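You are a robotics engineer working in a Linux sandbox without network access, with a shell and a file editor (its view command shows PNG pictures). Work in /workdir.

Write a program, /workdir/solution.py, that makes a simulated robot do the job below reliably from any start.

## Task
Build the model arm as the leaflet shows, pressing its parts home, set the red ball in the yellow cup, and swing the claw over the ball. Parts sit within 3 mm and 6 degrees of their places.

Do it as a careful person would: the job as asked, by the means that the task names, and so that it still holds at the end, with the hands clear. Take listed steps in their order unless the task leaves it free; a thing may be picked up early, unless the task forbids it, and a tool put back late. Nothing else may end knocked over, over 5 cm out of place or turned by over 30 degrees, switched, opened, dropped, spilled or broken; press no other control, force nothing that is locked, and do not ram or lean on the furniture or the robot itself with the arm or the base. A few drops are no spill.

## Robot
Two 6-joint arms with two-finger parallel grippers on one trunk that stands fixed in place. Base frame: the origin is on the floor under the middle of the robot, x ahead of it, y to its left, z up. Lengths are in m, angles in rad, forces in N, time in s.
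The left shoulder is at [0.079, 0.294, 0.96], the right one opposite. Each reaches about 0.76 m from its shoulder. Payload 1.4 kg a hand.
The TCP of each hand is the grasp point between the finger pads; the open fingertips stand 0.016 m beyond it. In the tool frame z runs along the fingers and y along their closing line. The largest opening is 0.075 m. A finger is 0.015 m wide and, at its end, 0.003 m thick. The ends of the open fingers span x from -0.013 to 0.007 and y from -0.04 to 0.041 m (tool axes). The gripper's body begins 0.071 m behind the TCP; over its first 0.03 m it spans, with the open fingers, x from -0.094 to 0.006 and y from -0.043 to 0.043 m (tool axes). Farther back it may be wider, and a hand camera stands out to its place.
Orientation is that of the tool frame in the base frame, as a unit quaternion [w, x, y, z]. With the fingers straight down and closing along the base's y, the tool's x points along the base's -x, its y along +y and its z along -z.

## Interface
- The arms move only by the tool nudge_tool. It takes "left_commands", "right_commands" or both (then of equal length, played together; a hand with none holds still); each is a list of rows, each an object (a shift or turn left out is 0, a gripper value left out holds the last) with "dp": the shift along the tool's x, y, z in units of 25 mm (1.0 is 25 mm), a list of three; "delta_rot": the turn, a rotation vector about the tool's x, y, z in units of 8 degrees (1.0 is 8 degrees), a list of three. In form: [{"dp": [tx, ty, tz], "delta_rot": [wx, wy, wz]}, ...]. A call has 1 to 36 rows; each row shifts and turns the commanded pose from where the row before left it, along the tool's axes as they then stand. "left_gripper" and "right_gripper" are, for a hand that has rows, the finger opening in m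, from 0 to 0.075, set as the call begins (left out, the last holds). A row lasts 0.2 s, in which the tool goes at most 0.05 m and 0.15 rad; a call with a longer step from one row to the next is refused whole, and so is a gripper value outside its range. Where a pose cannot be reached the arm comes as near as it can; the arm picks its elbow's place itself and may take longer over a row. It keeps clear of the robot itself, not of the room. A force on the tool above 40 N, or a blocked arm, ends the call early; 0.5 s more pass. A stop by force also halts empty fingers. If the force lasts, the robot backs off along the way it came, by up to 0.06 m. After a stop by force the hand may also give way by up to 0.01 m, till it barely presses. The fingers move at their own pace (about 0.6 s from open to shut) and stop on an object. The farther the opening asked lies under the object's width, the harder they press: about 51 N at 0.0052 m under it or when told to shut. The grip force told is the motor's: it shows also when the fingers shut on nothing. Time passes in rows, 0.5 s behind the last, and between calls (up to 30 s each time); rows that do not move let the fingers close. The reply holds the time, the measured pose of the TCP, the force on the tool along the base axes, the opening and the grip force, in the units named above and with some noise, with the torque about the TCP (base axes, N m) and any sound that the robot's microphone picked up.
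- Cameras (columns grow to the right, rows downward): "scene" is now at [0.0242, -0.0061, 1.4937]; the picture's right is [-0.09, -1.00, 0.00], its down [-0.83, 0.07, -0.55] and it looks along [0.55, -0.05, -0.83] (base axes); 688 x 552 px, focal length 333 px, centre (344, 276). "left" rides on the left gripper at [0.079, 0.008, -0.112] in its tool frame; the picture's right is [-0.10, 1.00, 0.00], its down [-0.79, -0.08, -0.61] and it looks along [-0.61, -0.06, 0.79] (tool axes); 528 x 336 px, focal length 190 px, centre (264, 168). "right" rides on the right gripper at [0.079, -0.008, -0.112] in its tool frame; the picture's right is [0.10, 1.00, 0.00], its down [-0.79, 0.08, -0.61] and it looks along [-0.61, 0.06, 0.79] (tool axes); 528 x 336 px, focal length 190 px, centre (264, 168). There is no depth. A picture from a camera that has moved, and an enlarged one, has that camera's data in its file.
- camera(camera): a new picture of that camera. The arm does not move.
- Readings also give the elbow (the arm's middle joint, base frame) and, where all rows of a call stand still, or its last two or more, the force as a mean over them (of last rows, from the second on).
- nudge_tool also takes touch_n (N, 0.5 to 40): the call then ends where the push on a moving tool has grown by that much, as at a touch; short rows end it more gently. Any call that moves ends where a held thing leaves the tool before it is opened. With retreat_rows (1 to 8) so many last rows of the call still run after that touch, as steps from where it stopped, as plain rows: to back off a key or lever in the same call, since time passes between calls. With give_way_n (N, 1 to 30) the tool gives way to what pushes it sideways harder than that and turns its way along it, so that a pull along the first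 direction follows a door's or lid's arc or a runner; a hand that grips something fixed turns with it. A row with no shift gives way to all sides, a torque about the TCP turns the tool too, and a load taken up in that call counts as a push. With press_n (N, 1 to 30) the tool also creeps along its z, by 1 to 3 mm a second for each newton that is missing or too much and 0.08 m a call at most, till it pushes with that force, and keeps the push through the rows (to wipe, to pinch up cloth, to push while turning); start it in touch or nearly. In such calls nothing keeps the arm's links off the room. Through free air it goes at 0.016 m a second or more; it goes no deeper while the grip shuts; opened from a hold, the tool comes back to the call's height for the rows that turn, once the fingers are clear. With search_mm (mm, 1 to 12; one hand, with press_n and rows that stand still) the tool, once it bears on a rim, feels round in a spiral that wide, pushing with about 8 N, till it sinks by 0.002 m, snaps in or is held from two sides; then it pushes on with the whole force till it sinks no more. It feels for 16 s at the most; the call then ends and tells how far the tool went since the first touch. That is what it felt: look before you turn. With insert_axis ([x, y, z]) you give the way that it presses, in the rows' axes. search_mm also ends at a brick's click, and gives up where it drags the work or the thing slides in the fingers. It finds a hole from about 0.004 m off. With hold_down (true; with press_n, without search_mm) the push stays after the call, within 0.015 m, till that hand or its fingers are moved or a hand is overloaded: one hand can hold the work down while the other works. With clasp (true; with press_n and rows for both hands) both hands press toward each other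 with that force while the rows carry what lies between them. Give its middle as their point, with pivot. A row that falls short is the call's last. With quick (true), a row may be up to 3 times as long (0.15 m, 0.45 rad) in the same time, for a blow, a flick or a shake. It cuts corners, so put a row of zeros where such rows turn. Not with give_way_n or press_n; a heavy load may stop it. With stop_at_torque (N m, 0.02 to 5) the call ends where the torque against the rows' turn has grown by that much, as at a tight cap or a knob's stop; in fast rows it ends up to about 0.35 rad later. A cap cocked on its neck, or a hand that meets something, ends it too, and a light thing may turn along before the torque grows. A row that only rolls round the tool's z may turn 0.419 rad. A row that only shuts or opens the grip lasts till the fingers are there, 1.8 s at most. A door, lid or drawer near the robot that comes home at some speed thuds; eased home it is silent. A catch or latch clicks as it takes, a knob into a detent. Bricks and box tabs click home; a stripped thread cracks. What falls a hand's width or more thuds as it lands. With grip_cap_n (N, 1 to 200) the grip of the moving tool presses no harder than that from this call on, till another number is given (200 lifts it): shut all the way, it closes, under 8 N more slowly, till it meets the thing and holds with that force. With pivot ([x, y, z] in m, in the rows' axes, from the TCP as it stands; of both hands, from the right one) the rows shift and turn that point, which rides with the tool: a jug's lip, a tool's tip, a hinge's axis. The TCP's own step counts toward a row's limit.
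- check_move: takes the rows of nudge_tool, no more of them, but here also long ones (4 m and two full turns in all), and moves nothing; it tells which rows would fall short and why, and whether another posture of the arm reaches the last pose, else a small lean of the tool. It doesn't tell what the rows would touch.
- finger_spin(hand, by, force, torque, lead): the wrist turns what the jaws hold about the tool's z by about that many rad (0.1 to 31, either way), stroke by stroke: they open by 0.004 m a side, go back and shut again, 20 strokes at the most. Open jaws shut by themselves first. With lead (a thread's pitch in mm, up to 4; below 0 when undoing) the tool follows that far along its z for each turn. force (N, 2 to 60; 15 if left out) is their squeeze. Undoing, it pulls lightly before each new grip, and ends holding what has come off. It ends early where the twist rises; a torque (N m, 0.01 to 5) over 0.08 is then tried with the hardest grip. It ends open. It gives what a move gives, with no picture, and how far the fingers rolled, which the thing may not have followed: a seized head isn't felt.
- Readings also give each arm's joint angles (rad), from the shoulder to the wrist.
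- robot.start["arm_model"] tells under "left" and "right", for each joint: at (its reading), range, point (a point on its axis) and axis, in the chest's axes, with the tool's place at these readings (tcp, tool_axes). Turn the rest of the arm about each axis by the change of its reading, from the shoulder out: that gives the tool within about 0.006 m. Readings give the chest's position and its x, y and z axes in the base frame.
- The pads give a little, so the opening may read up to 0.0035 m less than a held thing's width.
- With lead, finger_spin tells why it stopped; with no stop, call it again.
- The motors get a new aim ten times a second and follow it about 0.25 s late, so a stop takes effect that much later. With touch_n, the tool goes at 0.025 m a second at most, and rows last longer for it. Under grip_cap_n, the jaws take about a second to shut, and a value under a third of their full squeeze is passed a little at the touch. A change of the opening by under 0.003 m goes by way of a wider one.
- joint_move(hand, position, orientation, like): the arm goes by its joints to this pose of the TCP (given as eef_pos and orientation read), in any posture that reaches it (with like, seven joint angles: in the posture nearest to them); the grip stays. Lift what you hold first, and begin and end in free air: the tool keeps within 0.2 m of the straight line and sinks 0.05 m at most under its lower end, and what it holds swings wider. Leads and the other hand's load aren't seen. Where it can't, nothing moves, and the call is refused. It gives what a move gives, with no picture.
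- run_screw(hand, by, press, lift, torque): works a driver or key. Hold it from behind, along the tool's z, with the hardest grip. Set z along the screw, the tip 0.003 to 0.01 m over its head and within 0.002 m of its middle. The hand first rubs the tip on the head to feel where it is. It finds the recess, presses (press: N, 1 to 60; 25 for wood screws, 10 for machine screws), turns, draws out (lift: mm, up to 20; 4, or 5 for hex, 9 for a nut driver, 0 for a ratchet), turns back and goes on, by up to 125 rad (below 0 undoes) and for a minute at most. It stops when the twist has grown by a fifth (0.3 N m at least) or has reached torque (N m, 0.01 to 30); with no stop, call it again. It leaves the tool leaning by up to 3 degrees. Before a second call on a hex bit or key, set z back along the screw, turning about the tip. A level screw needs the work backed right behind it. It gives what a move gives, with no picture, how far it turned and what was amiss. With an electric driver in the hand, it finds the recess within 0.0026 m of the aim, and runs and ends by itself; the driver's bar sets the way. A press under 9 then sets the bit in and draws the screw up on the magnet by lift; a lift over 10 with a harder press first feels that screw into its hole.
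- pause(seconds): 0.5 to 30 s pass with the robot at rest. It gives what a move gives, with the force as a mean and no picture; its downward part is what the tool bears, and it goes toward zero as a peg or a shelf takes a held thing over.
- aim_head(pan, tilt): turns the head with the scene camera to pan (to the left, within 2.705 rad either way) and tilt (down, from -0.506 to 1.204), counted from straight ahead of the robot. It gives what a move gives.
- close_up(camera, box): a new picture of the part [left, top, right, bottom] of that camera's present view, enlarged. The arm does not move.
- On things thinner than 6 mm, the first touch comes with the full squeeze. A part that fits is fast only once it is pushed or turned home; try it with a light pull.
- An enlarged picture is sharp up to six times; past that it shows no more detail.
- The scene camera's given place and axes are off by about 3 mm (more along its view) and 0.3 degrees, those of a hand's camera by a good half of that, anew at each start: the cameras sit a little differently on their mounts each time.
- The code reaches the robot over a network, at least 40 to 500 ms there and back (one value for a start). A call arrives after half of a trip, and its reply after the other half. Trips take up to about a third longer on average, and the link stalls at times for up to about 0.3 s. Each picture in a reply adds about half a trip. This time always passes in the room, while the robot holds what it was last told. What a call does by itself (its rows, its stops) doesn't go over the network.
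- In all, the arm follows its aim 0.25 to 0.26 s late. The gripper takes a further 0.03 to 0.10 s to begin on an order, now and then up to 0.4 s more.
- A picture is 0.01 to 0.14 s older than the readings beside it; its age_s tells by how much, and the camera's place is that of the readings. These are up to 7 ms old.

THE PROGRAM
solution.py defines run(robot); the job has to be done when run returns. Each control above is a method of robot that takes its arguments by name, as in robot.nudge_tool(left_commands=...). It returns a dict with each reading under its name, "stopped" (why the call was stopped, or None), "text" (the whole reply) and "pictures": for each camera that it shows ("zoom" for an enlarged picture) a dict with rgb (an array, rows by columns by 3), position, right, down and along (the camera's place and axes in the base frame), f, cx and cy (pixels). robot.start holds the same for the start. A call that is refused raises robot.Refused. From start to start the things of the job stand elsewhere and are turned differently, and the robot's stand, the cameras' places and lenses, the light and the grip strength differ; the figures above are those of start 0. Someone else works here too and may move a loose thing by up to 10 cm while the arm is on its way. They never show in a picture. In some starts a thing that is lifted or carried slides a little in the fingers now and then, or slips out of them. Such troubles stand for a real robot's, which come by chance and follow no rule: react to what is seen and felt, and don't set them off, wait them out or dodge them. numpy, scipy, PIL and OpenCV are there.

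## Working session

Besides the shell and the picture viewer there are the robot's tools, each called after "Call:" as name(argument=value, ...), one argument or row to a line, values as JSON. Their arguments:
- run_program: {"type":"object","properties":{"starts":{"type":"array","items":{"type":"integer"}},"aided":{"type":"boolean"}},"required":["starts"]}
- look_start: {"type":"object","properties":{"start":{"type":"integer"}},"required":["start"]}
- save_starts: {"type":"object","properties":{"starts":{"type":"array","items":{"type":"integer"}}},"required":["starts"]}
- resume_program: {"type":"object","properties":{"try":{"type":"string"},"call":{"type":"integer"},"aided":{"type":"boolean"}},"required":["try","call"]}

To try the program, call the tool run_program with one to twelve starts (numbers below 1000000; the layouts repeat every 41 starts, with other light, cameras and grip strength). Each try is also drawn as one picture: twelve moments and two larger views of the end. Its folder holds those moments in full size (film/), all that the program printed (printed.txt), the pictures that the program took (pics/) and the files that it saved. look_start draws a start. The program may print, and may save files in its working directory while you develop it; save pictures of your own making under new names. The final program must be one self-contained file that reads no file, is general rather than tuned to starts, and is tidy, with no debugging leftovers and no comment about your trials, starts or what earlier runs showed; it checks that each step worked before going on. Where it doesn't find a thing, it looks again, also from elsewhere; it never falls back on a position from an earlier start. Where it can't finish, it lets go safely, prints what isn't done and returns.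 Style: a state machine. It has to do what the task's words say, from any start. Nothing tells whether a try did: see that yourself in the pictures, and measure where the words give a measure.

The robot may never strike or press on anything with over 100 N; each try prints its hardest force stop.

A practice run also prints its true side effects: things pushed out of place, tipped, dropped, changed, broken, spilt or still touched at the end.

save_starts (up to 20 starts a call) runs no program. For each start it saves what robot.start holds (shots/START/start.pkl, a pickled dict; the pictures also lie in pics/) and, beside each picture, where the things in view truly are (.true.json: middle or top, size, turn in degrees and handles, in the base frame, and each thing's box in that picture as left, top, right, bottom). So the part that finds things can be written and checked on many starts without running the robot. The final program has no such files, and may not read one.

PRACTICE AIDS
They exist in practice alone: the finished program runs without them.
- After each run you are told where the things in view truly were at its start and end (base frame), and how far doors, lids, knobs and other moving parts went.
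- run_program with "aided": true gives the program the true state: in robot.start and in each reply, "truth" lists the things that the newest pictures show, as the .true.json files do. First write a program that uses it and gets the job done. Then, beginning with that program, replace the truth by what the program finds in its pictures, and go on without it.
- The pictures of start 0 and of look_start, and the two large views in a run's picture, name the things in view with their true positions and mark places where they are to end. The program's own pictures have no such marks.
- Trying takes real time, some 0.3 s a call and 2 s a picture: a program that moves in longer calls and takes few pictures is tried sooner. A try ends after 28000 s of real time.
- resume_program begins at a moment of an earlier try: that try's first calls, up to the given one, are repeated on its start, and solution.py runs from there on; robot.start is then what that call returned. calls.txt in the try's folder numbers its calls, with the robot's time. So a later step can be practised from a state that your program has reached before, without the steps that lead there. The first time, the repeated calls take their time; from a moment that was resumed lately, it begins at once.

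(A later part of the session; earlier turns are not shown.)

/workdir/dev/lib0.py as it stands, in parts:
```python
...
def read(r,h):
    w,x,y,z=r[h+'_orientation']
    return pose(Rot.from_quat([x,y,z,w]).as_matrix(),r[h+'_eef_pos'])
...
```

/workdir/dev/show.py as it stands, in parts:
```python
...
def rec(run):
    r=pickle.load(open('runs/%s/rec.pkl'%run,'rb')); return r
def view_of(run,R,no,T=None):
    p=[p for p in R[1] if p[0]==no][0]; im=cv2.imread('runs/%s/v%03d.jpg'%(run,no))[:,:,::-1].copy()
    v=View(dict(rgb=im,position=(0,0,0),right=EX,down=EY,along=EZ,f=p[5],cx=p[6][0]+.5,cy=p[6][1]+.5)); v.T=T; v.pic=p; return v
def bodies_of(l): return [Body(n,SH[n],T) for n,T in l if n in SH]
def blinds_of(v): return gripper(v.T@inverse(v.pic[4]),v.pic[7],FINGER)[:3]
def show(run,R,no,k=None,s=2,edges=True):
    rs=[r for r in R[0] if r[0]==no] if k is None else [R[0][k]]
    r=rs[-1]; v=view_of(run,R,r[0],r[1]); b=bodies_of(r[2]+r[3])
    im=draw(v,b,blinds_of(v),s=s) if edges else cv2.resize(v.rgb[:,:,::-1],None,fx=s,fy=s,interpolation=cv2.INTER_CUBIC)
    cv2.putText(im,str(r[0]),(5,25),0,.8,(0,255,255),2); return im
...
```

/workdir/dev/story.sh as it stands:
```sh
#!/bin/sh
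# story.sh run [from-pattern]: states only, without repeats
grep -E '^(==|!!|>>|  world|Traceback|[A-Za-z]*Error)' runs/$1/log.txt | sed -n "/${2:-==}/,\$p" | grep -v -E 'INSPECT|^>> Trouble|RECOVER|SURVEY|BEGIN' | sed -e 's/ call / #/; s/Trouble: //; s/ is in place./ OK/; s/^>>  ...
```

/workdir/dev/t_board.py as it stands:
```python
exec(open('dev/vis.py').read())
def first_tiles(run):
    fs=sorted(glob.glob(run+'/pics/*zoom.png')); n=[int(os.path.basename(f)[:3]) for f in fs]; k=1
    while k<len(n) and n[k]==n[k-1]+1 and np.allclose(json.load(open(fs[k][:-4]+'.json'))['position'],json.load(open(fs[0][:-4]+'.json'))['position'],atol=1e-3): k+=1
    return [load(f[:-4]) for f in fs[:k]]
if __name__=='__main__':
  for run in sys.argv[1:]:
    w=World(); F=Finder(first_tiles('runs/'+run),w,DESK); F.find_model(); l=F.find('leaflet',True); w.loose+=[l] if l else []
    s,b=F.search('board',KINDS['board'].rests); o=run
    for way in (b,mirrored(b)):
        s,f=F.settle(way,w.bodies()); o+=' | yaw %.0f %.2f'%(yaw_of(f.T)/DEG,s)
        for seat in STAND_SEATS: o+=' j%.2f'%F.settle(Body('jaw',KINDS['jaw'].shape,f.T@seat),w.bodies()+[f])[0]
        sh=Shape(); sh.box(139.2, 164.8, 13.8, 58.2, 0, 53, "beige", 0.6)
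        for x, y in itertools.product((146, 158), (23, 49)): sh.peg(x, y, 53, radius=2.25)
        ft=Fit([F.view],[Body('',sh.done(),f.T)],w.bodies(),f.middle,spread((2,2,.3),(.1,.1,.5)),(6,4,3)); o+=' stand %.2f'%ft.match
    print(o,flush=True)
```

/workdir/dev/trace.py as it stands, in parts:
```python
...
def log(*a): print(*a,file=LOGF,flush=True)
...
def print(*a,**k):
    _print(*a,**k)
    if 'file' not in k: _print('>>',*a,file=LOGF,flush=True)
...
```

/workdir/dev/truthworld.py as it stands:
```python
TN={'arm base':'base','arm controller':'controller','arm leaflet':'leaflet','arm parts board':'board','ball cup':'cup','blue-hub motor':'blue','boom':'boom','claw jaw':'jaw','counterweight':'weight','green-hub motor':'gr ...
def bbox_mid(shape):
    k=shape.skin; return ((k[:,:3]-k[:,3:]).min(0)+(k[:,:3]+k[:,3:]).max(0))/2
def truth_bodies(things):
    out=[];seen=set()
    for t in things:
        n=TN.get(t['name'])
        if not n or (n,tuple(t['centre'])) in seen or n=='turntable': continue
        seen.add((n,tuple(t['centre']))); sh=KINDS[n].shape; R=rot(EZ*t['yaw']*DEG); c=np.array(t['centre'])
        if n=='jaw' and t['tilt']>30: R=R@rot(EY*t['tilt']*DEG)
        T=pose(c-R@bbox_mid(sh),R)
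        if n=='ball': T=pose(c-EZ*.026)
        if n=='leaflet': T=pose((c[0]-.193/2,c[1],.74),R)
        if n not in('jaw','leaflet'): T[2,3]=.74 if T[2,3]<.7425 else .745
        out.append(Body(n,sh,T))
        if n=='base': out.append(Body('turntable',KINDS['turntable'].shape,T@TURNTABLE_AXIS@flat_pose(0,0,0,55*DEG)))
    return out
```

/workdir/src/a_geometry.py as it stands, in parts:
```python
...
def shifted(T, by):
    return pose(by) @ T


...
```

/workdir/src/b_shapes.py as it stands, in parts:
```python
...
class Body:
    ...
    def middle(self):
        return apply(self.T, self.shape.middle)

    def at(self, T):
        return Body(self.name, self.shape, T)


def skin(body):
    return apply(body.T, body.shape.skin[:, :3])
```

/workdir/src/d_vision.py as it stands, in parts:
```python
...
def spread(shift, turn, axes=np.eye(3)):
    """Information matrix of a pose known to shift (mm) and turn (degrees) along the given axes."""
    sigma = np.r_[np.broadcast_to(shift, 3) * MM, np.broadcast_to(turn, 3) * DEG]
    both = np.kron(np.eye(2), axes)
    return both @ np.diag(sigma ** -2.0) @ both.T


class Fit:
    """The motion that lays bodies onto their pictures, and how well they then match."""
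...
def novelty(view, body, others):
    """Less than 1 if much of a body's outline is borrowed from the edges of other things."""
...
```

```bash
cd /workdir; W=200 sh dev/story.sh 030_start47 'green motor OK\|The green' ; grep -m3 world runs/030_start47/log.txt | cut -c1-400; grep -n "fit#" runs/030_start47/log.txt | awk -F'fit#' '{print $2}' | awk '$3=="jaw" && $2=="find_part"' | cut -c1-90 | head -70
```

```text
   ok green motor OK
== 641 #347 PICK jaw L(540,37,14)t38/g30 c0.2 route 9.2
!! the jaw lies 20 mm from where it was seen
  world leaf(630,-35,131) boar(434,67,33) ball(429,-515,26) jaw(562,-329,10) jaw(537,78,17) missing [] swing 54.0
== 695 #366 EXAMINE  
  world leaf(630,-35,131) boar(434,67,33) ball(429,-515,26) jaw(562,-329,10) missing ['jaw'] swing 54.0
  world leaf(630,-35,131) boar(434,67,32) ball(429,-515,26) jaw(562,-329,10) missing ['jaw'] swing 54.0
== 752 #389 SWING  R(474,-272,135)t21/g42 c0.1 route 14.8
== 813 #407 PICK jaw R(569,-350,13)t4/g29L c3.7 route 14.2
== 857 #423 STAGE jaw R(354,173,18)t10/g29 c0.9 route 10.3
== 891 #437 PICK jaw L(354,177,17)t11/g28 c1.0 route 6.4
== 937 #453 HAND_OVER jaw L(394,70,160)t42/g22 c0.0 R(394,70,160)t49/g42 c0.0 route 5.2
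== 970 #472 MOUNT jaw R(518,-405,151)t20/g42 c0.5 route 0.5
   ok left jaw OK
!! the right jaw is not to be found
  world leaf(630,-35,131) boar(434,67,32) ball(429,-515,26) jaw(533,70,22) missing [] swing 18.8
== 1000 #502 SWING  R(462,-281,135)t21/g42 c0.1 route 4.3
== 1060 #518 PICK jaw R(538,48,17)t43/g30 c0.2 route 3.7
!! the jaw lies 25 mm from where it was seen
  world leaf(630,-35,131) boar(434,67,32) ball(429,-515,26) jaw(532,93,22) missing [] swing 52.9
== 1081 #533 EXAMINE  
  world leaf(630,-35,131) boar(434,67,32) ball(429,-515,26) jaw(590,177,12) missing [] swing 52.9
== 1097 #539 SWING  R(474,-273,135)t21/g42 c0.1 route 18.9
== 1163 #557 PICK jaw L(612,174,9)t50/g22 c9.1 route 18.4
!! the jaw does not show as it was seen
  world leaf(629,-35,131) boar(434,67,32) ball(430,-515,26) jaw(590,177,12) missing [] swing 20.0
== 1205 #574 EXAMINE  
  world leaf(629,-35,131) boar(434,67,32) ball(430,-515,26) missing ['jaw'] swing 20.0
   (x1 repeats)
== 1265 #597 SWING  R(462,-281,135)t21/g42 c0.1 route 5.5
== 1330 #617 PICK jaw R(539,38,16)t40/g30 c0.2 route 4.9
!! the jaw lies 30 mm from where it was seen
  world leaf(629,-35,131) boar(434,67,32) ball(430,-515,26) jaw(532,92,21) missing [] swing 53.9
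== 1360 #634 EXAMINE  
  world leaf(629,-35,131) boar(434,67,32) ball(430,-515,26) jaw(545,1,13) missing [] swing 53.9
== 1376 #640 PICK jaw R(546,23,9)t28/g30L c3.7 route 8.5
!! the right fingers shut to 0 mm on the jaw
  world leaf(629,-35,131) boar(434,67,32) ball(430,-515,26) jaw(534,77,21) missing [] swing 53.8
== 1442 #664 PICK jaw R(538,55,18)t33/g34L c3.1 route 7.5
!! the jaw does not show as it was seen
  world leaf(629,-35,131) boar(434,67,32) ball(430,-515,26) jaw(534,80,21) missing [] swing 53.8
== 1492 #679 EXAMINE  
  world leaf(629,-35,131) boar(434,67,32) ball(430,-515,26) missing ['jaw'] swing 53.8
   (x1 repeats)
== 1561 #702 PICK jaw R(539,38,16)t43/g30 c0.2 route 7.7
!! the right fingers shut to 0 mm on the jaw
  world leaf(629,-35,131) boar(434,67,32) ball(430,-516,25) jaw(534,63,21) missing [] swing 53.8
== 1626 #727 EXAMINE  
  world leaf(629,-35,131) boar(434,67,32) ball(430,-516,25) jaw(543,41,12) missing [] swing 53.8
== 1638 #733 PICK jaw R(544,19,9)t39/g30 c0.2 route 9.1
!! the jaw does not show as it was seen
  world leaf(629,-35,131) boar(434,67,32) ball(430,-516,25) jaw(534,31,21) missing [] swing 53.8
== 1690 #756 PICK jaw R(539,9,17)t34/g34L c3.4 route 8.5
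!! the jaw does not show as it was seen
== 1729 #758 GIVE_UP  
>> Not done: right jaw, ball, swinging the claw.
>> calls 762, time 1740, cpu 972
  world leaf(630,-34,131) boar(434,67,33) ball(429,-515,26) cup(440,42,15) cont(463,218,20) boom(367,136,26) stru(502,-12,47) oran(432,129,26) blue(494,76,20) gree(370,-29,20) weig(434,-48,10) weig(584,213,5) jaw(562,-329,10) missing ['jaw'] swing 55.0
  world leaf(630,-34,131) boar(434,67,33) ball(429,-515,26) cup(440,42,15) cont(463,218,20) boom(367,136,26) stru(502,-12,47) oran(432,129,26) blue(494,76,20) gree(370,-29,20) weig(434,-48,10) weig(584,213,5) jaw(562,-329,10) jaw(536,59,17) missing [] swing 55.0
  world leaf(630,-35,131) boar(434,67,33) ball(429,-515,26) jaw(562,-329,10) jaw(537,78,17) missing [] swing 54.0
93/323 find_part jaw [1.1 0.1 0.2 | 0.0 -0.0 -0.0] m0.45 n121
93/324 find_part jaw [1.8 0.9 0.1 | 0.2 0.0 -0.6] m0.48 n121
93/325 find_part jaw [1.5 0.4 0.0 | 0.1 -0.1 -0.1] m0.55 n121
93/326 find_part jaw [1.6 20.8 -0.0 | 0.3 1.2 -0.2] m0.59 n133
93/327 find_part jaw [1.4 -3.8 -0.0 | 0.1 -0.0 -0.1] m0.48 n122
93/328 find_part jaw [1.4 31.1 0.0 | 0.2 0.9 -0.2] m0.53 n134
93/329 find_part jaw [1.9 -24.1 0.0 | 0.4 -0.1 -0.7] m0.56 n118
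94/332 find_part jaw [-1.1 -0.2 -0.2 | 0.0 -0.2 -0.1] m0.54 n114
94/333 find_part jaw [-0.6 20.1 -0.3 | 0.1 1.2 0.4] m0.63 n118
94/334 find_part jaw [-1.3 -2.6 0.0 | 0.1 -0.2 -0.0] m0.57 n114
94/335 find_part jaw [-1.0 31.4 -0.1 | -0.0 0.8 0.3] m0.69 n109
94/336 find_part jaw [-1.0 -19.6 0.0 | -0.1 0.7 0.1] m0.54 n113
113/364 find_part jaw [-0.4 0.4 -0.1 | -0.2 -0.1 0.1] m0.84 n187
113/365 find_part jaw [-0.4 0.4 -0.3 | -0.4 -0.1 0.0] m0.85 n187
114/367 find_part jaw [0.0 0.1 -0.2 | -0.1 0.1 0.1] m0.76 n160
114/368 find_part jaw [-11.9 8.4 -0.1 | -0.7 -0.2 -0.3] m0.21 n128
114/369 find_part jaw [5.2 -7.8 -0.1 | 0.4 -0.3 -0.5] m0.27 n158
114/370 find_part jaw [-20.0 20.4 0.2 | -0.2 -0.3 -0.0] m0.27 n107
114/371 find_part jaw [7.0 -18.1 -0.0 | 0.0 0.3 1.1] m0.10 n183
115/373 find_part jaw [0.1 0.1 -0.2 | -0.1 0.2 -0.2] m0.82 n154
119/434 find_part jaw [0.4 0.1 0.0 | -0.1 -0.1 0.7] m0.79 n187
119/435 find_part jaw [0.4 0.1 0.0 | -0.3 -0.2 0.9] m0.80 n186
119/436 find_part jaw [0.5 0.1 -0.1 | -0.2 -0.0 0.8] m0.73 n187
119/437 find_part jaw [-14.6 3.5 -0.2 | 0.4 -0.3 2.0] m0.21 n189
119/438 find_part jaw [30.8 -5.1 0.1 | 0.2 0.1 0.1] m0.09 n177
119/439 find_part jaw [-21.5 10.9 0.0 | -0.3 -0.6 0.1] m0.15 n174
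120/441 find_part jaw [-0.6 -0.1 0.1 | -0.0 0.1 0.2] m0.78 n148
120/442 find_part jaw [-0.7 -0.2 0.2 | -0.2 0.4 0.3] m0.77 n149
120/443 find_part jaw [-0.7 -0.2 0.2 | -0.1 0.4 0.3] m0.78 n149
120/444 find_part jaw [-15.1 -5.2 0.0 | -0.0 -0.3 -0.4] m0.27 n143
120/445 find_part jaw [20.7 -5.6 0.0 | 0.0 0.3 0.2] m0.08 n156
120/446 find_part jaw [-27.5 14.4 -0.0 | -0.1 0.0 0.1] m0.24 n117
121/448 find_part jaw [-0.4 0.1 0.4 | -0.0 0.1 -0.0] m0.71 n162
121/449 find_part jaw [-0.5 0.0 0.8 | -0.0 0.3 0.1] m0.72 n162
121/450 find_part jaw [-14.1 3.0 -0.2 | 0.2 -0.6 -0.0] m0.27 n144
121/451 find_part jaw [23.8 -14.9 0.1 | 0.1 0.2 -0.0] m0.10 n141
121/452 find_part jaw [-17.1 4.6 -0.1 | 0.0 -0.6 0.3] m0.15 n143
122/454 find_part jaw [-0.2 -0.1 0.2 | 0.0 0.1 0.2] m0.78 n159
122/455 find_part jaw [4.1 -0.5 0.3 | -0.6 -0.5 -1.5] m0.25 n164
122/456 find_part jaw [-13.9 10.0 0.0 | 0.1 -0.1 -0.1] m0.25 n144
122/457 find_part jaw [23.8 -15.1 0.0 | 0.1 0.1 0.0] m0.10 n139
122/458 find_part jaw [-17.7 9.9 -0.1 | 0.0 -0.3 0.3] m0.19 n148
141/509 find_part jaw [0.1 0.1 -0.0 | 0.0 0.1 -0.1] m0.48 n120
141/510 find_part jaw [0.4 2.5 0.1 | 0.4 0.3 -2.4] m0.53 n120
141/511 find_part jaw [0.4 2.8 0.1 | 0.2 0.4 -2.7] m0.51 n119
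141/512 find_part jaw [0.9 18.3 -0.0 | 0.8 1.7 -1.3] m0.57 n118
141/513 find_part jaw [0.8 -8.9 -0.1 | 1.0 0.3 -1.2] m0.45 n121
141/514 find_part jaw [0.9 25.0 0.1 | 0.8 1.5 -1.4] m0.62 n116
141/515 find_part jaw [0.5 -23.7 -0.3 | 1.4 1.5 -1.7] m0.49 n122
154/540 find_part jaw [0.3 0.8 0.1 | -0.0 -0.1 -1.3] m0.21 n83
154/541 find_part jaw [0.0 1.7 -0.1 | -0.4 -0.0 -3.2] m0.23 n75
154/542 find_part jaw [-5.5 -6.1 -0.7 | 0.3 -0.3 1.2] m0.23 n90
154/543 find_part jaw [-7.1 -3.1 0.0 | -0.1 0.2 1.8] m0.29 n92
154/544 find_part jaw [10.7 0.9 0.1 | -0.7 -0.1 -1.1] m0.34 n78
154/545 find_part jaw [-24.5 -0.6 -0.3 | -0.3 0.3 -0.1] m0.36 n87
154/546 find_part jaw [19.7 0.7 0.2 | -1.8 -0.3 0.2] m0.39 n105
174/578 find_part jaw [1.0 0.2 0.2 | 0.1 0.3 -0.6] m0.47 n124
174/579 find_part jaw [1.6 0.8 0.1 | 0.2 0.1 -1.8] m0.57 n124
174/580 find_part jaw [1.6 0.9 0.1 | 0.2 0.2 -1.7] m0.57 n124
174/581 find_part jaw [1.4 20.0 -0.0 | 0.5 1.7 -0.3] m0.61 n122
174/582 find_part jaw [1.7 -10.2 -0.1 | 1.0 0.4 -1.2] m0.49 n133
174/583 find_part jaw [1.3 31.0 0.1 | 0.6 0.9 -0.8] m0.64 n121
174/584 find_part jaw [1.8 -19.7 -0.1 | 0.9 0.8 -1.5] m0.51 n132
175/587 find_part jaw [-0.2 0.0 -0.0 | 0.1 -0.0 -0.0] m0.45 n119
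175/588 find_part jaw [0.3 18.7 0.0 | 0.1 1.4 -0.2] m0.59 n117
175/589 find_part jaw [0.9 -6.5 -0.5 | 0.2 2.0 0.1] m0.55 n119
175/590 find_part jaw [-0.0 29.7 0.2 | 0.0 0.7 -0.3] m0.61 n116
175/591 find_part jaw [0.1 -17.9 -0.2 | 0.1 0.1 -0.2] m0.45 n122
181/595 find_part jaw [-0.2 0.2 0.0 | -0.0 -0.3 0.1] m0.63 n133
181/596 find_part jaw [-0.1 0.2 0.1 | 0.0 -0.9 0.1] m0.62 n132
```

```bash
cd /workdir; cat src/h_survey.py
```

```text
# ---------------------------------------------------------------------------------------------
# Finding things on the desk
# ---------------------------------------------------------------------------------------------

PLAINER = {"ball": 0.2, "cup": 0.12, "board": 0.15, "leaflet": 0.12}


def tiles(view, region, floor):
    """Boxes of a view whose enlargements together show a region (x0, x1, y0, y1) of the desk."""
    corners = np.array(list(itertools.product(region[:2], region[2:], (floor, floor + 0.06))))
    low, high = np.clip([view.project(corners).min(0) - 8, view.project(corners).max(0) + 8], 0, view.size)
    size = view.size / np.clip(norm(corners.mean(0) - view.eye) / view.f / (0.55 * MM), 1, 6)
    counts = np.maximum(np.ceil((high - low - 8) / (size - 2)).astype(int), 1)
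    low = np.minimum(low, view.size - size)
    return [np.r_[corner, corner + size] for corner in itertools.product(*map(np.linspace, low, high - size, counts))]


def level_view(views, floor, region, pixel=0.5 * MM):
    """Pictures from one eye, redrawn as one that looks straight down on a region."""
    eye = views[0].eye
    size = (int((region[3] - region[2]) / pixel), int((region[1] - region[0]) / pixel))
    level = View({"rgb": np.zeros((*size[::-1], 3)), "position": eye, "right": -EY, "down": -EX, "along": -EZ,
                  "f": (eye[2] - floor) / pixel,
                  "cx": (region[3] - eye[1]) / pixel, "cy": (region[1] - eye[0]) / pixel})
    for view in views:
        lenses = [np.array([[v.f, 0, v.centre[0]], [0, v.f, v.centre[1]], [0, 0, 1]]) for v in (level, view)]
        warp = lenses[0] @ level.T[:3, :3].T @ view.T[:3, :3] @ np.linalg.inv(lenses[1])
        covered = cv2.warpPerspective(np.ones(view.rgb.shape[:2], np.uint8), warp, size, flags=cv2.INTER_NEAREST) > 0
        level.rgb[covered] = cv2.warpPerspective(view.rgb, warp, size, flags=cv2.INTER_CUBIC,
                                                 borderMode=cv2.BORDER_REPLICATE)[covered]
    return level


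def template(kind, rest, eye):
    """Edge samples of a resting shape that show from about the direction of eye."""
    bearing = int(np.rint(np.arctan2(eye[1], eye[0]) / (20 * DEG))) % 18
    slope = int(np.rint(np.arctan2(norm(eye[:2]), eye[2]) / (20 * DEG)))
    key = (rest.tobytes(), bearing, slope)
    if key not in kind.outlines:
        turn = rot(EZ * bearing * 20 * DEG) @ rot(EY * slope * 20 * DEG)
        view = View({"rgb": np.zeros((1, 1, 3)), "position": 0.9 * turn[:, 2], "right": turn[:, 1],
                     "down": turn[:, 0], "along": -turn[:, 2], "f": 1500, "cx": 0, "cy": 0})
        outline = Outline(view, [Body("", kind.shape, rest)], most=300, clip=False)
        total = np.cumsum(np.minimum(outline.weight, 0.5) - 0.22)
        some = np.searchsorted(total, (np.arange(90) + 0.5) / 90 * total[-1])
        kind.outlines[key] = (outline.points[some], outline.out[some], polarity_of(outline)[some])
    return kind.outlines[key]


def opened(mask, size):
    """A mask without its parts that are narrower than size."""
    return cv2.morphologyEx(mask.astype(np.uint8), cv2.MORPH_OPEN, np.ones((size, size)))


def mirrored(body):
    """The body turned by half a turn where it lies."""
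    return body.at(twist(np.r_[0, 0, 0, np.pi * EZ], body.middle) @ body.T)


def hanging_jaws(board):
    return [Body("jaw", KINDS["jaw"].shape, board.T @ seat) for seat in STAND_SEATS]


class Finder:
    """Looks for things of the kit in a level view of a region."""

    SHRINK, COARSE = 3, 6

    def __init__(self, views, world, region, blinds=()):
        self.world, self.region, self.blinds, self.tried = world, np.array(region), list(blinds), {}
        self.view = level_view(views, world.floor, self.region + (-0.05, 0.1, -0.08, 0.06))
        self.maps = EdgeMaps(self.view, self.SHRINK)
        some = np.mgrid[:self.view.size[0]:9, :self.view.size[1]:9].reshape(2, -1).T
        seen = self.view.rgb[some[:, 1], some[:, 0]]
        bare = seen.any(1) & (self.view.cast(world.bodies() + self.blinds, some)[1] == DESK_COLOUR).all(1)
        self.gain = log_colour(np.median(seen[bare], axis=0)) - log_colour(DESK_COLOUR)
        self.small = cv2.blur(self.view.rgb, (self.COARSE,) * 2)[::self.COARSE, ::self.COARSE].copy()
        self.oddness = np.abs(log_colour(self.small) - log_colour(cv2.medianBlur(self.small, 31))).max(2)

    def cells(self, points):
        """Rows and columns of points in the small picture."""
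        cells = np.rint(self.view.project(points) / self.COARSE).astype(int)
        return tuple(np.clip(cells[:, ::-1], 0, np.array(self.oddness.shape) - 1).T)

    def places(self, kind, rest):
        """Likely poses of a shape that rests in one way on the desk, with their scores."""
        view, shape, floor = self.view, kind.shape, self.world.floor
        pool = int(shape.radius / 0.06) + 1
        cell = pool * self.SHRINK * (view.eye[2] - floor) / view.f
        yaws = 1 if len(kind.turns) > 1 and rest[2, 2] ** 2 > 0.9 else int(2.2 * shape.radius / cell)
        turns = [rot(EZ * 2 * np.pi * i / yaws) for i in range(yaws)]
        if kind is KINDS["leaflet"]:
            turns = [turn for turn in turns if turn[0, 1] > 0.75]
        heights = apply(rest, shape.edges[:, :3])[:, 2] if len(shape.edges) else np.array([0.9, 1.1]) * shape.ball
        level = heights.mean()
        radius = int(np.clip(0.7 * (view.eye[2] - floor) / heights.std(), 10, 60))
        windows, stride, found = self.maps.windows(pool, radius), 2 * radius * cell, []
        for x, y in itertools.product(*(np.linspace(low, high, 2 * int((high - low) / stride) + 3)[1::2]
                                        for low, high in self.region.reshape(2, 2))):
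            foot, scores = np.array([x, y, floor]), []
            for turn in turns:
                points, out, polarity = template(kind, rest, (view.eye - foot) @ turn)
                points = points @ turn.T + foot
                pixels = view.project(points)
                normals = view.project(points + 1e-4 * out @ turn.T) - pixels
                scores.append(self.maps.scores(windows, pool, pixels, normals, polarity))
            best = np.max(scores, axis=0)
            for row, column in zip(*np.nonzero((best == cv2.dilate(best, np.ones((7, 7)))) & (best > 0.15))):
                pixel = view.project(foot + level * EZ) + (np.array([column, row]) - radius) * self.SHRINK * pool
                turn = turns[np.argmax([score[row, column] for score in scores])]
                found.append((best[row, column], pose(view.on_plane(pixel, floor + level) - level * EZ, turn) @ rest))
        return found

    def stands_out(self, shape, T):
        """How much a small shape at a pose differs in colour from what is round it."""
        cores = apply(T, [solid["middle"] for solid in shape.solids])
        return 0.3 + np.minimum(self.oddness[self.cells(cores)] / 0.4, 0.7).mean() if shape.radius < 0.06 else 1.0

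    def raised(self, body):
        """The body moved along the line of sight onto the board or the base, if it is seen on one."""
        sight = self.view.eye - body.middle
        for other, (half, top) in ((other, PLATES[other.name]) for other in self.world.bodies()
                                   if other.name in PLATES and body.name not in PLATES):
            lift = sight * (other.T[2, 3] + top - self.world.floor) / sight[2]
            if (np.abs(apply(inverse(other.T), body.middle + lift)[:2]) < half).all():
                return body.at(shifted(body.T, lift))
        return body

    def settle(self, body, others, rise=0.3):
        """Fit a body to the picture, letting it lean if that matches clearly better. Gives its score too."""
        big = body.shape.radius > 0.15
        reaches = (24, 16, 12, 9, 6, 4, 3) if body.shape.radius > 0.1 else (14, 9, 6, 4, 3)
        fit = Fit([self.view], [body], others, body.middle, spread((6, 6, rise), (0.1, 0.1, 6)), reaches)
        if 0.15 < fit.match < 0.8 and not big and len(KINDS[body.name].turns) == 1:
            leaning = Fit([self.view], [body], others, body.middle, spread((6, 6, 3), (8, 8, 8)),
                          (14, 12, 9, 6, 4, 3), fit.step)
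            fit = leaning if leaning.match > fit.match + 0.1 else fit
        body = body.at(fit.motion @ body.T)
        return fit.match * likeness(self.view, body, others, self.gain) ** 0.5 + PLAINER.get(body.name, 0), body

    def credit(self, body):
        """Less is believed of a find in front of the leaflet's drawings, or where a closer look showed none."""
        leaflets = [other for other in self.world.loose if other.name == "leaflet"]
        drawn = (self.view.cast(leaflets, self.view.project(skin(body)))[2] >= 0).mean()
        refuted = any(norm(body.middle - place) < 15 * MM for place in self.world.refuted)
        return (1 - 0.25 * drawn ** 2) * (0.72 if refuted else 1)

    def stand_evidence(self, board, known):
        """How well the stand of a board shows, or a jaw that hangs on it."""
        fit = Fit([self.view], [Body("stand", STAND, board.T)], known, board.middle,
                  spread((2, 2, 0.3), (0.1, 0.1, 0.5)), (6, 4, 3))
        return max(fit.match, *(self.settle(jaw, known + [board])[0] for jaw in hanging_jaws(board)))

    def search(self, name, rests, wanted=6, rise=0.3):
        """The body of a kind that matches best among those not yet known, with its score."""
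        kind, known = KINDS[name], self.world.bodies() + self.blinds
        blocks = [other for other in known if other.name not in PLATES]
        scene = Scene(blocks)
        for rest in rests:
            if (name, rest.tobytes()) not in self.tried:
                self.tried[name, rest.tobytes()] = [(score * self.stands_out(kind.shape, T), T)
                                                    for score, T in self.places(kind, rest)]
        places = sorted(itertools.chain(*(self.tried[name, rest.tobytes()] for rest in rests)), key=lambda p: -p[0])
        middles = np.array([apply(T, kind.shape.middle) for _, T in places]).reshape(-1, 3)
        hiding = self.view.cast(blocks + self.world.clutter, self.view.project(middles))[0]
        shows = hiding > np.linalg.norm(middles - self.view.eye, axis=1) - 0.02
        rough = []
        for score, T in itertools.islice(itertools.compress(places, shows), 60 * wanted):
            body = self.raised(Body(name, kind.shape, T))
            near = [other for _, other, there in rough if norm(there.middle - body.middle) < 25 * MM]
            if len(near) < 10 and all(np.abs((T - other) * (0.03, 0.03, 0.03, 1)).max() > 7 * MM for other in near):
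                free = name in PLATES or scene.leaves_room(body, 5 * MM)
                score *= (likeness(self.view, body, known, self.gain) ** 0.5 * self.credit(body)) if free else 0
                rough.append((score, T, body))
                if sum(entry[0] > 0.08 for entry in rough) > 4 * wanted:
                    break
        starts = [body for score, _, body in sorted(rough, key=lambda entry: -entry[0])[:wanted] if score > 0]
        if name == "jaw":
            starts = [jaw for other in known if other.name == "board" for jaw in hanging_jaws(other)] + starts
        best = (0.0, None)
        for body in starts:
            ways = [body, mirrored(body)] if name in ("base", "board", "controller") else [body]
            for score, found in (self.settle(way, known, rise) for way in ways):
                score *= self.credit(found) * (1 if name in PLATES else novelty(self.view, found, known))
                score += 0.5 * (self.stand_evidence(found, known) - 0.55) if name == "board" else 0
                if score > best[0] and (name in PLATES or scene.leaves_room(found, 3 * MM)):
                    best = (score, found)
            if best[0] > 0.66:
                break
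        return best

    def find(self, name, usual):
        """A body of a kind: clearly in its usual way of resting, or else in any, with growing effort."""
        rests = KINDS[name].rests
        least = self.world.least_score
        for wanted, enough in ((6, 0.55),) if usual else ((14, 0.56), (70, least), (70, least)):
            score, body = self.search(name, rests[:1] if usual else rests, wanted)
            if score >= enough and name not in ("orange", "blue", "green"):
                return body
            if score >= enough:
                evidence, body = self.named(body)
                if evidence > 0.4 or score > 0.58:
                    return body
                self.world.refuted.append(body.middle)
            elif enough == least:
                break
        return None

    def named(self, body):
        """A motor is told from the others, and its ends apart, by the colour of its hub."""
        known = self.world.bodies() + self.blinds
        taken = [other.name for other in known] + [load.name for load in self.world.carried]
        names = [name for name in (("orange",) if body.name == "orange" else ("blue", "green")) if name not in taken]
        ways = [self.settle(Body(name, KINDS[name].shape, T), known)[1]
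                for name in names for T in (body.T, mirrored(body).T)]
        return max(((hub_evidence(self.view, way, known), way) for way in ways), key=lambda pair: pair[0])

    def find_model(self):
        """Place the base with all that is on it, and read how the turntable stands."""
        world = self.world
        fixed = [body for body in world.model.values() if body not in world.tower()] if world.model else []
        fit = fixed and Fit([self.view], fixed, world.loose + world.tower(), fixed[0].middle,
                            spread((5, 5, 0.1), (0.05, 0.05, 3)), (14, 9, 6, 4, 3))
        if fit and fit.matches[0] > 0.55:
            world.move_model(fit.motion)
        else:
            model, world.model = world.model, {}
            score, base = self.search("base", KINDS["base"].rests, rise=0.3 if model else 10)
            world.model = model
            if score < 0.35:
                raise Trouble("the base is not to be seen")
            if model:
                world.move_model(base.T @ inverse(model["base"].T))
            else:
                world.floor = base.T[2, 3]
                world.model = {"base": base,
                               "turntable": Body("turntable", KINDS["turntable"].shape, base.T @ TURNTABLE_AXIS)}
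        tower, axis = world.tower(), world.model["turntable"].T[:3, 3]
        others = [body for body in world.bodies() if body not in tower]
        best, now = None, world.swing()
        for angle in [0] + sorted(np.arange(-45, 56, 10) - now / DEG, key=abs):
            fit = Fit([self.view], tower, others, axis, spread(0.05, (0.02, 0.02, 20)), (14, 9, 6, 4, 3, 3),
                      np.r_[0, 0, 0, EZ * angle * DEG])
            best = fit if best is None or fit.match > best.match else best
            if best.match > 0.8:
                break
        world.turn_tower(best.motion)

    def find_clutter(self):
        """Large dark things that are not of the kit, as blocks to keep clear of."""
        view, world, step = self.view, self.world, self.COARSE
        light = (log_colour(self.small) - log_colour(DESK_COLOUR) - self.gain).max(2)
        dark = opened((light < -0.6) & self.small.any(2), 4)
        rows, columns = np.nonzero(dark)
        known = view.cast(world.bodies(), np.c_[columns, rows] * float(step))[2] >= 0
        dark[rows[known], columns[known]] = 0
        dark = cv2.morphologyEx(opened(dark, 4), cv2.MORPH_CLOSE, np.ones((5, 5)))
        parts = Scene([body for body in world.loose if KINDS[body.name].holds])
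        world.clutter = []
        for contour in cv2.findContours(dark, cv2.RETR_EXTERNAL, cv2.CHAIN_APPROX_SIMPLE)[0]:
            if cv2.contourArea(contour) > 200:
                outline = cv2.approxPolyDP(cv2.convexHull(contour), 1, True)[:, 0] * step
                foot, shape = view.on_plane(outline, world.floor), Shape()
                shape.hull(np.r_[foot, foot + 0.035 * EZ] / MM, "black")
                block = Body("clutter", shape.done(), np.eye(4))
                if parts.clearance(block) > -5 * MM:
                    world.clutter.append(block)

    def find_bare_desk(self):
        """Map the plain stretches of the desk that adjoin the board and the base."""
        world = self.world
        light = log_colour(self.small) - log_colour(DESK_COLOUR) - self.gain
        slope = cv2.morphologyEx(light.mean(2), cv2.MORPH_GRADIENT, np.ones((3, 3)))
        plain = (np.abs(light).max(2) < 0.3) & (slope < 0.1)
        points = np.c_[DESK_GRID.reshape(-1, 2), np.full(DESK_GRID[..., 0].size, world.floor)]
        plain = opened(plain[self.cells(points)].reshape(DESK_GRID.shape[:2]), 5)
        rims = np.concatenate([rim(body, 0.03) for body in world.bodies() if body.name in PLATES])
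        plain[DESK_GRID[..., 0] < rims[:, 0].min() + 0.03] = 0
        near = paint(np.zeros_like(plain), rims, 1)
        patches = cv2.connectedComponents(plain)[1]
        world.bare = np.isin(patches, patches[(near & plain) > 0])

    def sighting(self, body):
        """A known body as it shows now: as it was if it is hidden, and None if it is gone."""
        others = self.world.bodies(body)
        if colours(self.view, body, others)[2] < 0.6 or not self.view.inside(self.view.project(body.middle), 40):
            return body
        score, found = self.settle(body, others)
        return found if score > 0.38 else None

    def find_missing(self, ways=(True, False)):
        for usual in ways:
            if not usual and self.world.missing():
                self.maps.mute(Outline(self.view, self.world.bodies(), most=6000))
                self.tried = {}
            for name in self.world.missing():
                found = self.find(name if name in self.world.missing() else "blue", usual)
                self.world.loose += [found] if found else []

    def find_strays(self):
        """The parts that only sit on the model and do not show there. Those found elsewhere are loose again."""
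        world, unseen = self.world, []
        for step in reversed(STEPS):
            if step.name in world.model and not step.snaps and not self.sighting(world.model[step.name]):
                found = self.find(step.kind, False)
                if found:
                    del world.model[step.name]
                    world.loose.append(found)
                else:
                    unseen.append(step.name)
        return unseen

    def survey(self):
        """Check all that is known against the picture, and search for what is missing."""
        world = self.world
        world.clutter = []
        self.find_model()
        for body in list(world.loose):
            found = self.sighting(body)
            if found:
                body.T = found.T
            elif body.name != "leaflet":
                world.loose.remove(body)
        for usual in (True, False):
            self.find_missing([usual])
            self.find_clutter()
        self.find_bare_desk()
        world.unseen = self.find_strays()
```

```bash
cd /workdir; awk '/SEARCH/{p=1} p&&/PICK/{exit} p' runs/030_start47/log.txt | cut -c1-150 | head -20; ls runs/030_start47/pics | head -30 | tr '\n' ' '; C=2 S=1.2 python3 dev/show.py 030_start47 93 94 141 181
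```

```text
== 0 call 12 SEARCH  
   40 r travel<look_over<look_over n23 at [416.4 -72.9 953.4] miss [-1.1 -1.3 1.8 | -0.4 0.2 -0.4] w75.2 F [-1.8, -0.8, -0.5] 
     fit#0/0 find_self 14 [-5.2 -6.2 6.3 | -0.4 0.9 -0.6] m0.14 n1181
     fit#0/1 find_self 14 [-14.2 -16.2 -9.8 | -2.1 3.5 -2.4] m0.90 n1165
  (search cpu 25s)
  world leaf(630,-34,131) boar(434,67,33) ball(429,-515,26) cup(440,42,15) cont(463,218,20) boom(367,136,26) stru(502,-12,47) oran(432,129,26) blue(49
000_left.json 000_left.png 000_right.json 000_right.png 000_scene.json 000_scene.png 004_scene.json 004_scene.png 005_zoom.json 005_zoom.png 006_zoom.json 006_zoom.png 007_zoom.json 007_zoom.png 008_zoom.json 008_zoom.png 009_zoom.json 009_zoom.png 010_zoom.json 010_zoom.png 011_zoom.json 011_zoom.png 012_zoom.json 012_zoom.png 015_zoom.json 015_zoom.png 016_zoom.json 016_zoom.png 017_zoom.json 017_zoom.png 
```

View /tmp/m.png

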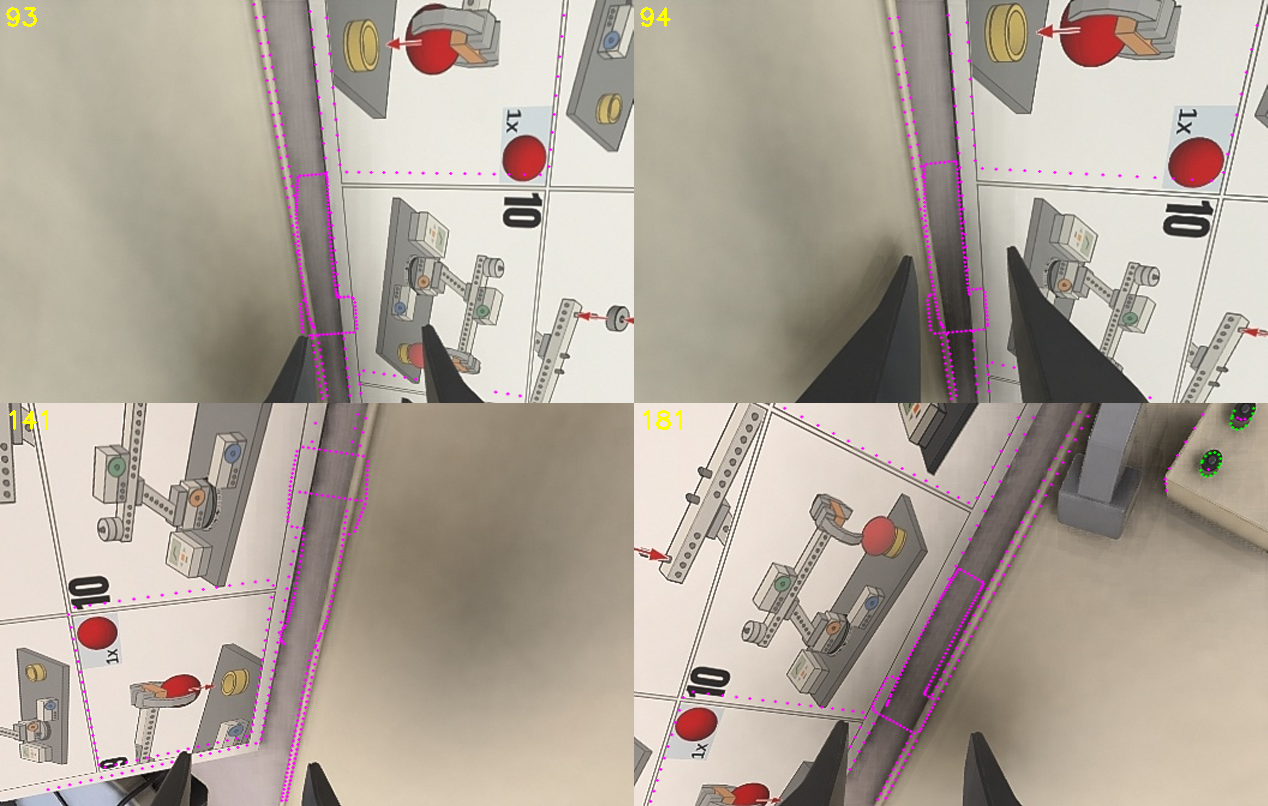

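```bash
cd /workdir; export OMP_NUM_THREADS=1 OPENBLAS_NUM_THREADS=1; cat dev/t_survey.py; cat dev/survey_runs.txt | tr '\n' ' '; cat > dev/t_stripe.py <<'E'
exec(open('dev/show.py').read().split("if __name__")[0])
import glob,re,collections
def stripe(view,body,others,L):
    p=skin(body)*(1,1,0); along=np.linalg.svd(p-p.mean(0),full_matrices=False)[2][0]; out=[]
    for s in(1,-1):
        sh=s*along*L*body.shape.radius; f=Fit([view],[body.at(shifted(body.T,sh))],others,body.middle+sh,spread((1.5,1.5,.3),(.3,.3,1)),(5,3)); out.append(f.match*min(f.count/50,1))
    return max(out)
D=collections.defaultdict(list)
for f in sorted(glob.glob('runs/030_start*/log.txt')+glob.glob('runs/029_start*/log.txt')):
    run=f.split('/')[1]; R=rec(run); best={}
    for l in open(f):
        m=re.match(r'\s+fit#(\d+)/(\d+) find_part (\w+) .* m([\d.]+)',l)
        if m and (m[1] not in best): best[m[1]]=(int(m[2]),m[3],float(m[4]))
    for no,(k,name,mt) in best.items():
        if name not in('jaw','strut','boom','blue'): continue
        r=R[0][k]; v=view_of(run,R,r[0],r[1]); b=bodies_of(r[2])[0]; o=bodies_of(r[3])+blinds_of(v)
        false=run=='030_start47' and name=='jaw' and .525<b.middle[0]<.55 and -.01<b.middle[1]<.11
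        D[name,false].append((mt,stripe(v,b,o,.7),stripe(v,b,o,1.2),novelty(v,b,o)))
for k,v in D.items():
    v=np.array(v); print(k,len(v))
    if k[1]: print(v.T)
    else: print(np.percentile(v,[0,5,50,95,100],axis=0).T); print(np.percentile(v[:,1:3]/v[:,:1],[50,90,95,100],axis=0).T)
E
python3 dev/t_stripe.py
```

```text
exec(open('dev/t_board.py').read().split("if __name__")[0]); exec(open('dev/truthworld.py').read())
_s=Finder.search; LOG=[]
def s2(self,n,r,*a,**k):
    x=_s(self,n,r,*a,**k); LOG.append('%s%s %.2f'%(n[:4],'+' if len(r)>1 else '',x[0])); return x
Finder.search=s2
def tiles_of(run): 
    try: return first_tiles(run) or 1/0
    except Exception: return [load(f[:-4]) for f in sorted(glob.glob(run+'/pics/*zoom.png'))[:8]]
for a in sys.argv[1:]:
    a=a if '_' in a else '009_start'+a; s=int(a.split('start')[1])%41
    LOG.clear(); r='runs/'+a; t0=time.time(); w=World(); F=Finder(tiles_of(r),w,DESK)
    if os.path.exists(r+'/truth.pkl'): tb=truth_bodies(truth(r))
    elif os.path.exists('shots/%d'%s): tb=truth_bodies([t for f in glob.glob('shots/%d/pics/*.true.json'%s) for t in (lambda d:d if isinstance(d,list) else d['things'])(json.load(open(f)))])
    else: tb=[]
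    F.survey(); m=w.missing(); t1=time.time()
    bad=[]
    for t in tb:
        c=[b for b in w.bodies() if b.name==t.name and norm((b.middle-t.middle)[:2])<.022]
        if not c: bad.append(t.name)
        elif t.name not in('jaw','cup','weight','ball','turntable') and abs(gap(t.T,c[0].T)[5])>.1: bad.append(t.name+' yaw')
    print(a,'%.0fs'%(t1-t0),'missing',m,'BAD',bad,'tt %.1f'%np.degrees(gap(w.model['base'].T,w.model['turntable'].T)[5]),len(w.clutter),[l for l in LOG if float(l.split()[1])<.6],[(t.name,t.middle.round(3).tolist()) for t in tb if t.name in bad],flush=True)
    pickle.dump((w.floor,[(b.name,b.T) for b in w.loose],{n:b.T for n,b in w.model.items()},[(b.shape.solids[0]['corners']) for b in w.clutter],w.bare),open('dev/world%d.pkl'%s,'wb'))
    im=draw(F.view,w.loose+list(w.model.values()),s=1)
    for b in w.clutter: c=b.shape.solids[0]['corners']; cv2.polylines(im,[F.view.project(c[:len(c)//2]).astype(np.int32)],True,(0,255,255),3)
    cv2.imwrite('/tmp/s%d.png'%s,im)
022_start0 020_start1 022_start2 016_start3 022_start4 020_start5 022_start6 022_start7 020_start8 020_start9 020_start10 022_start11 022_start12 022_start13 022_start14 022_start15 009_start16 022_start17 022_start18 ('blue', False) 122
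[[0.   0.6  0.87 0.94 0.98]
 [0.03 0.11 0.25 0.49 0.63]
 [0.01 0.06 0.15 0.33 0.46]
 [1.   1.   1.   1.   1.  ]]
[[0.3  0.54 0.64  nan]
 [0.17 0.45 0.51  nan]]
('strut', False) 91
[[0.61 0.69 0.8  0.88 0.92]
 [0.07 0.12 0.27 0.39 0.51]
 [0.07 0.1  0.22 0.35 0.43]
 [0.96 1.   1.   1.   1.  ]]
[[0.34 0.46 0.49 0.66]
 [0.29 0.44 0.45 0.53]]
('boom', False) 166
[[0.39 0.75 0.92 0.97 0.99]
 [0.18 0.31 0.5  0.75 0.83]
 [0.07 0.18 0.27 0.46 0.53]
 [1.   1.   1.   1.   1.  ]]
[[0.55 0.77 0.81 0.91]
 [0.3  0.47 0.5  0.66]]
('jaw', False) 146
[[0.16 0.6  0.77 0.9  1.  ]
 [0.03 0.06 0.17 0.46 0.6 ]
 [0.03 0.07 0.15 0.41 0.46]
 [0.75 0.82 1.   1.   1.  ]]
[[0.23 0.52 0.64 1.19]
 [0.22 0.5  0.52 0.79]]
('jaw', np.True_) 16
[[0.45 0.54 0.48 0.47 0.45 0.63 0.67 0.61 0.21 0.47 0.4  0.52 0.49 0.29 0.3  0.21]
 [0.52 0.59 0.53 0.48 0.46 0.53 0.72 0.65 0.27 0.47 0.35 0.55 0.45 0.4  0.31 0.22]
 [0.52 0.51 0.26 0.42 0.37 0.67 0.67 0.65 0.36 0.31 0.59 0.41 0.49 0.38 0.29 0.23]
 [0.84 0.56 0.99 0.94 0.78 0.84 0.82 0.78 1.   1.   0.92 0.74 1.   0.76 0.85 1.  ]]/workdir/dev/t_stripe.py:22: RuntimeWarning: divide by zero encountered in divide
  else: print(np.percentile(v,[0,5,50,95,100],axis=0).T); print(np.percentile(v[:,1:3]/v[:,:1],[50,90,95,100],axis=0).T)
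numpy/lib/_function_base_impl.py:4671: RuntimeWarning: invalid value encountered in subtract
  diff_b_a = subtract(b, a)
```

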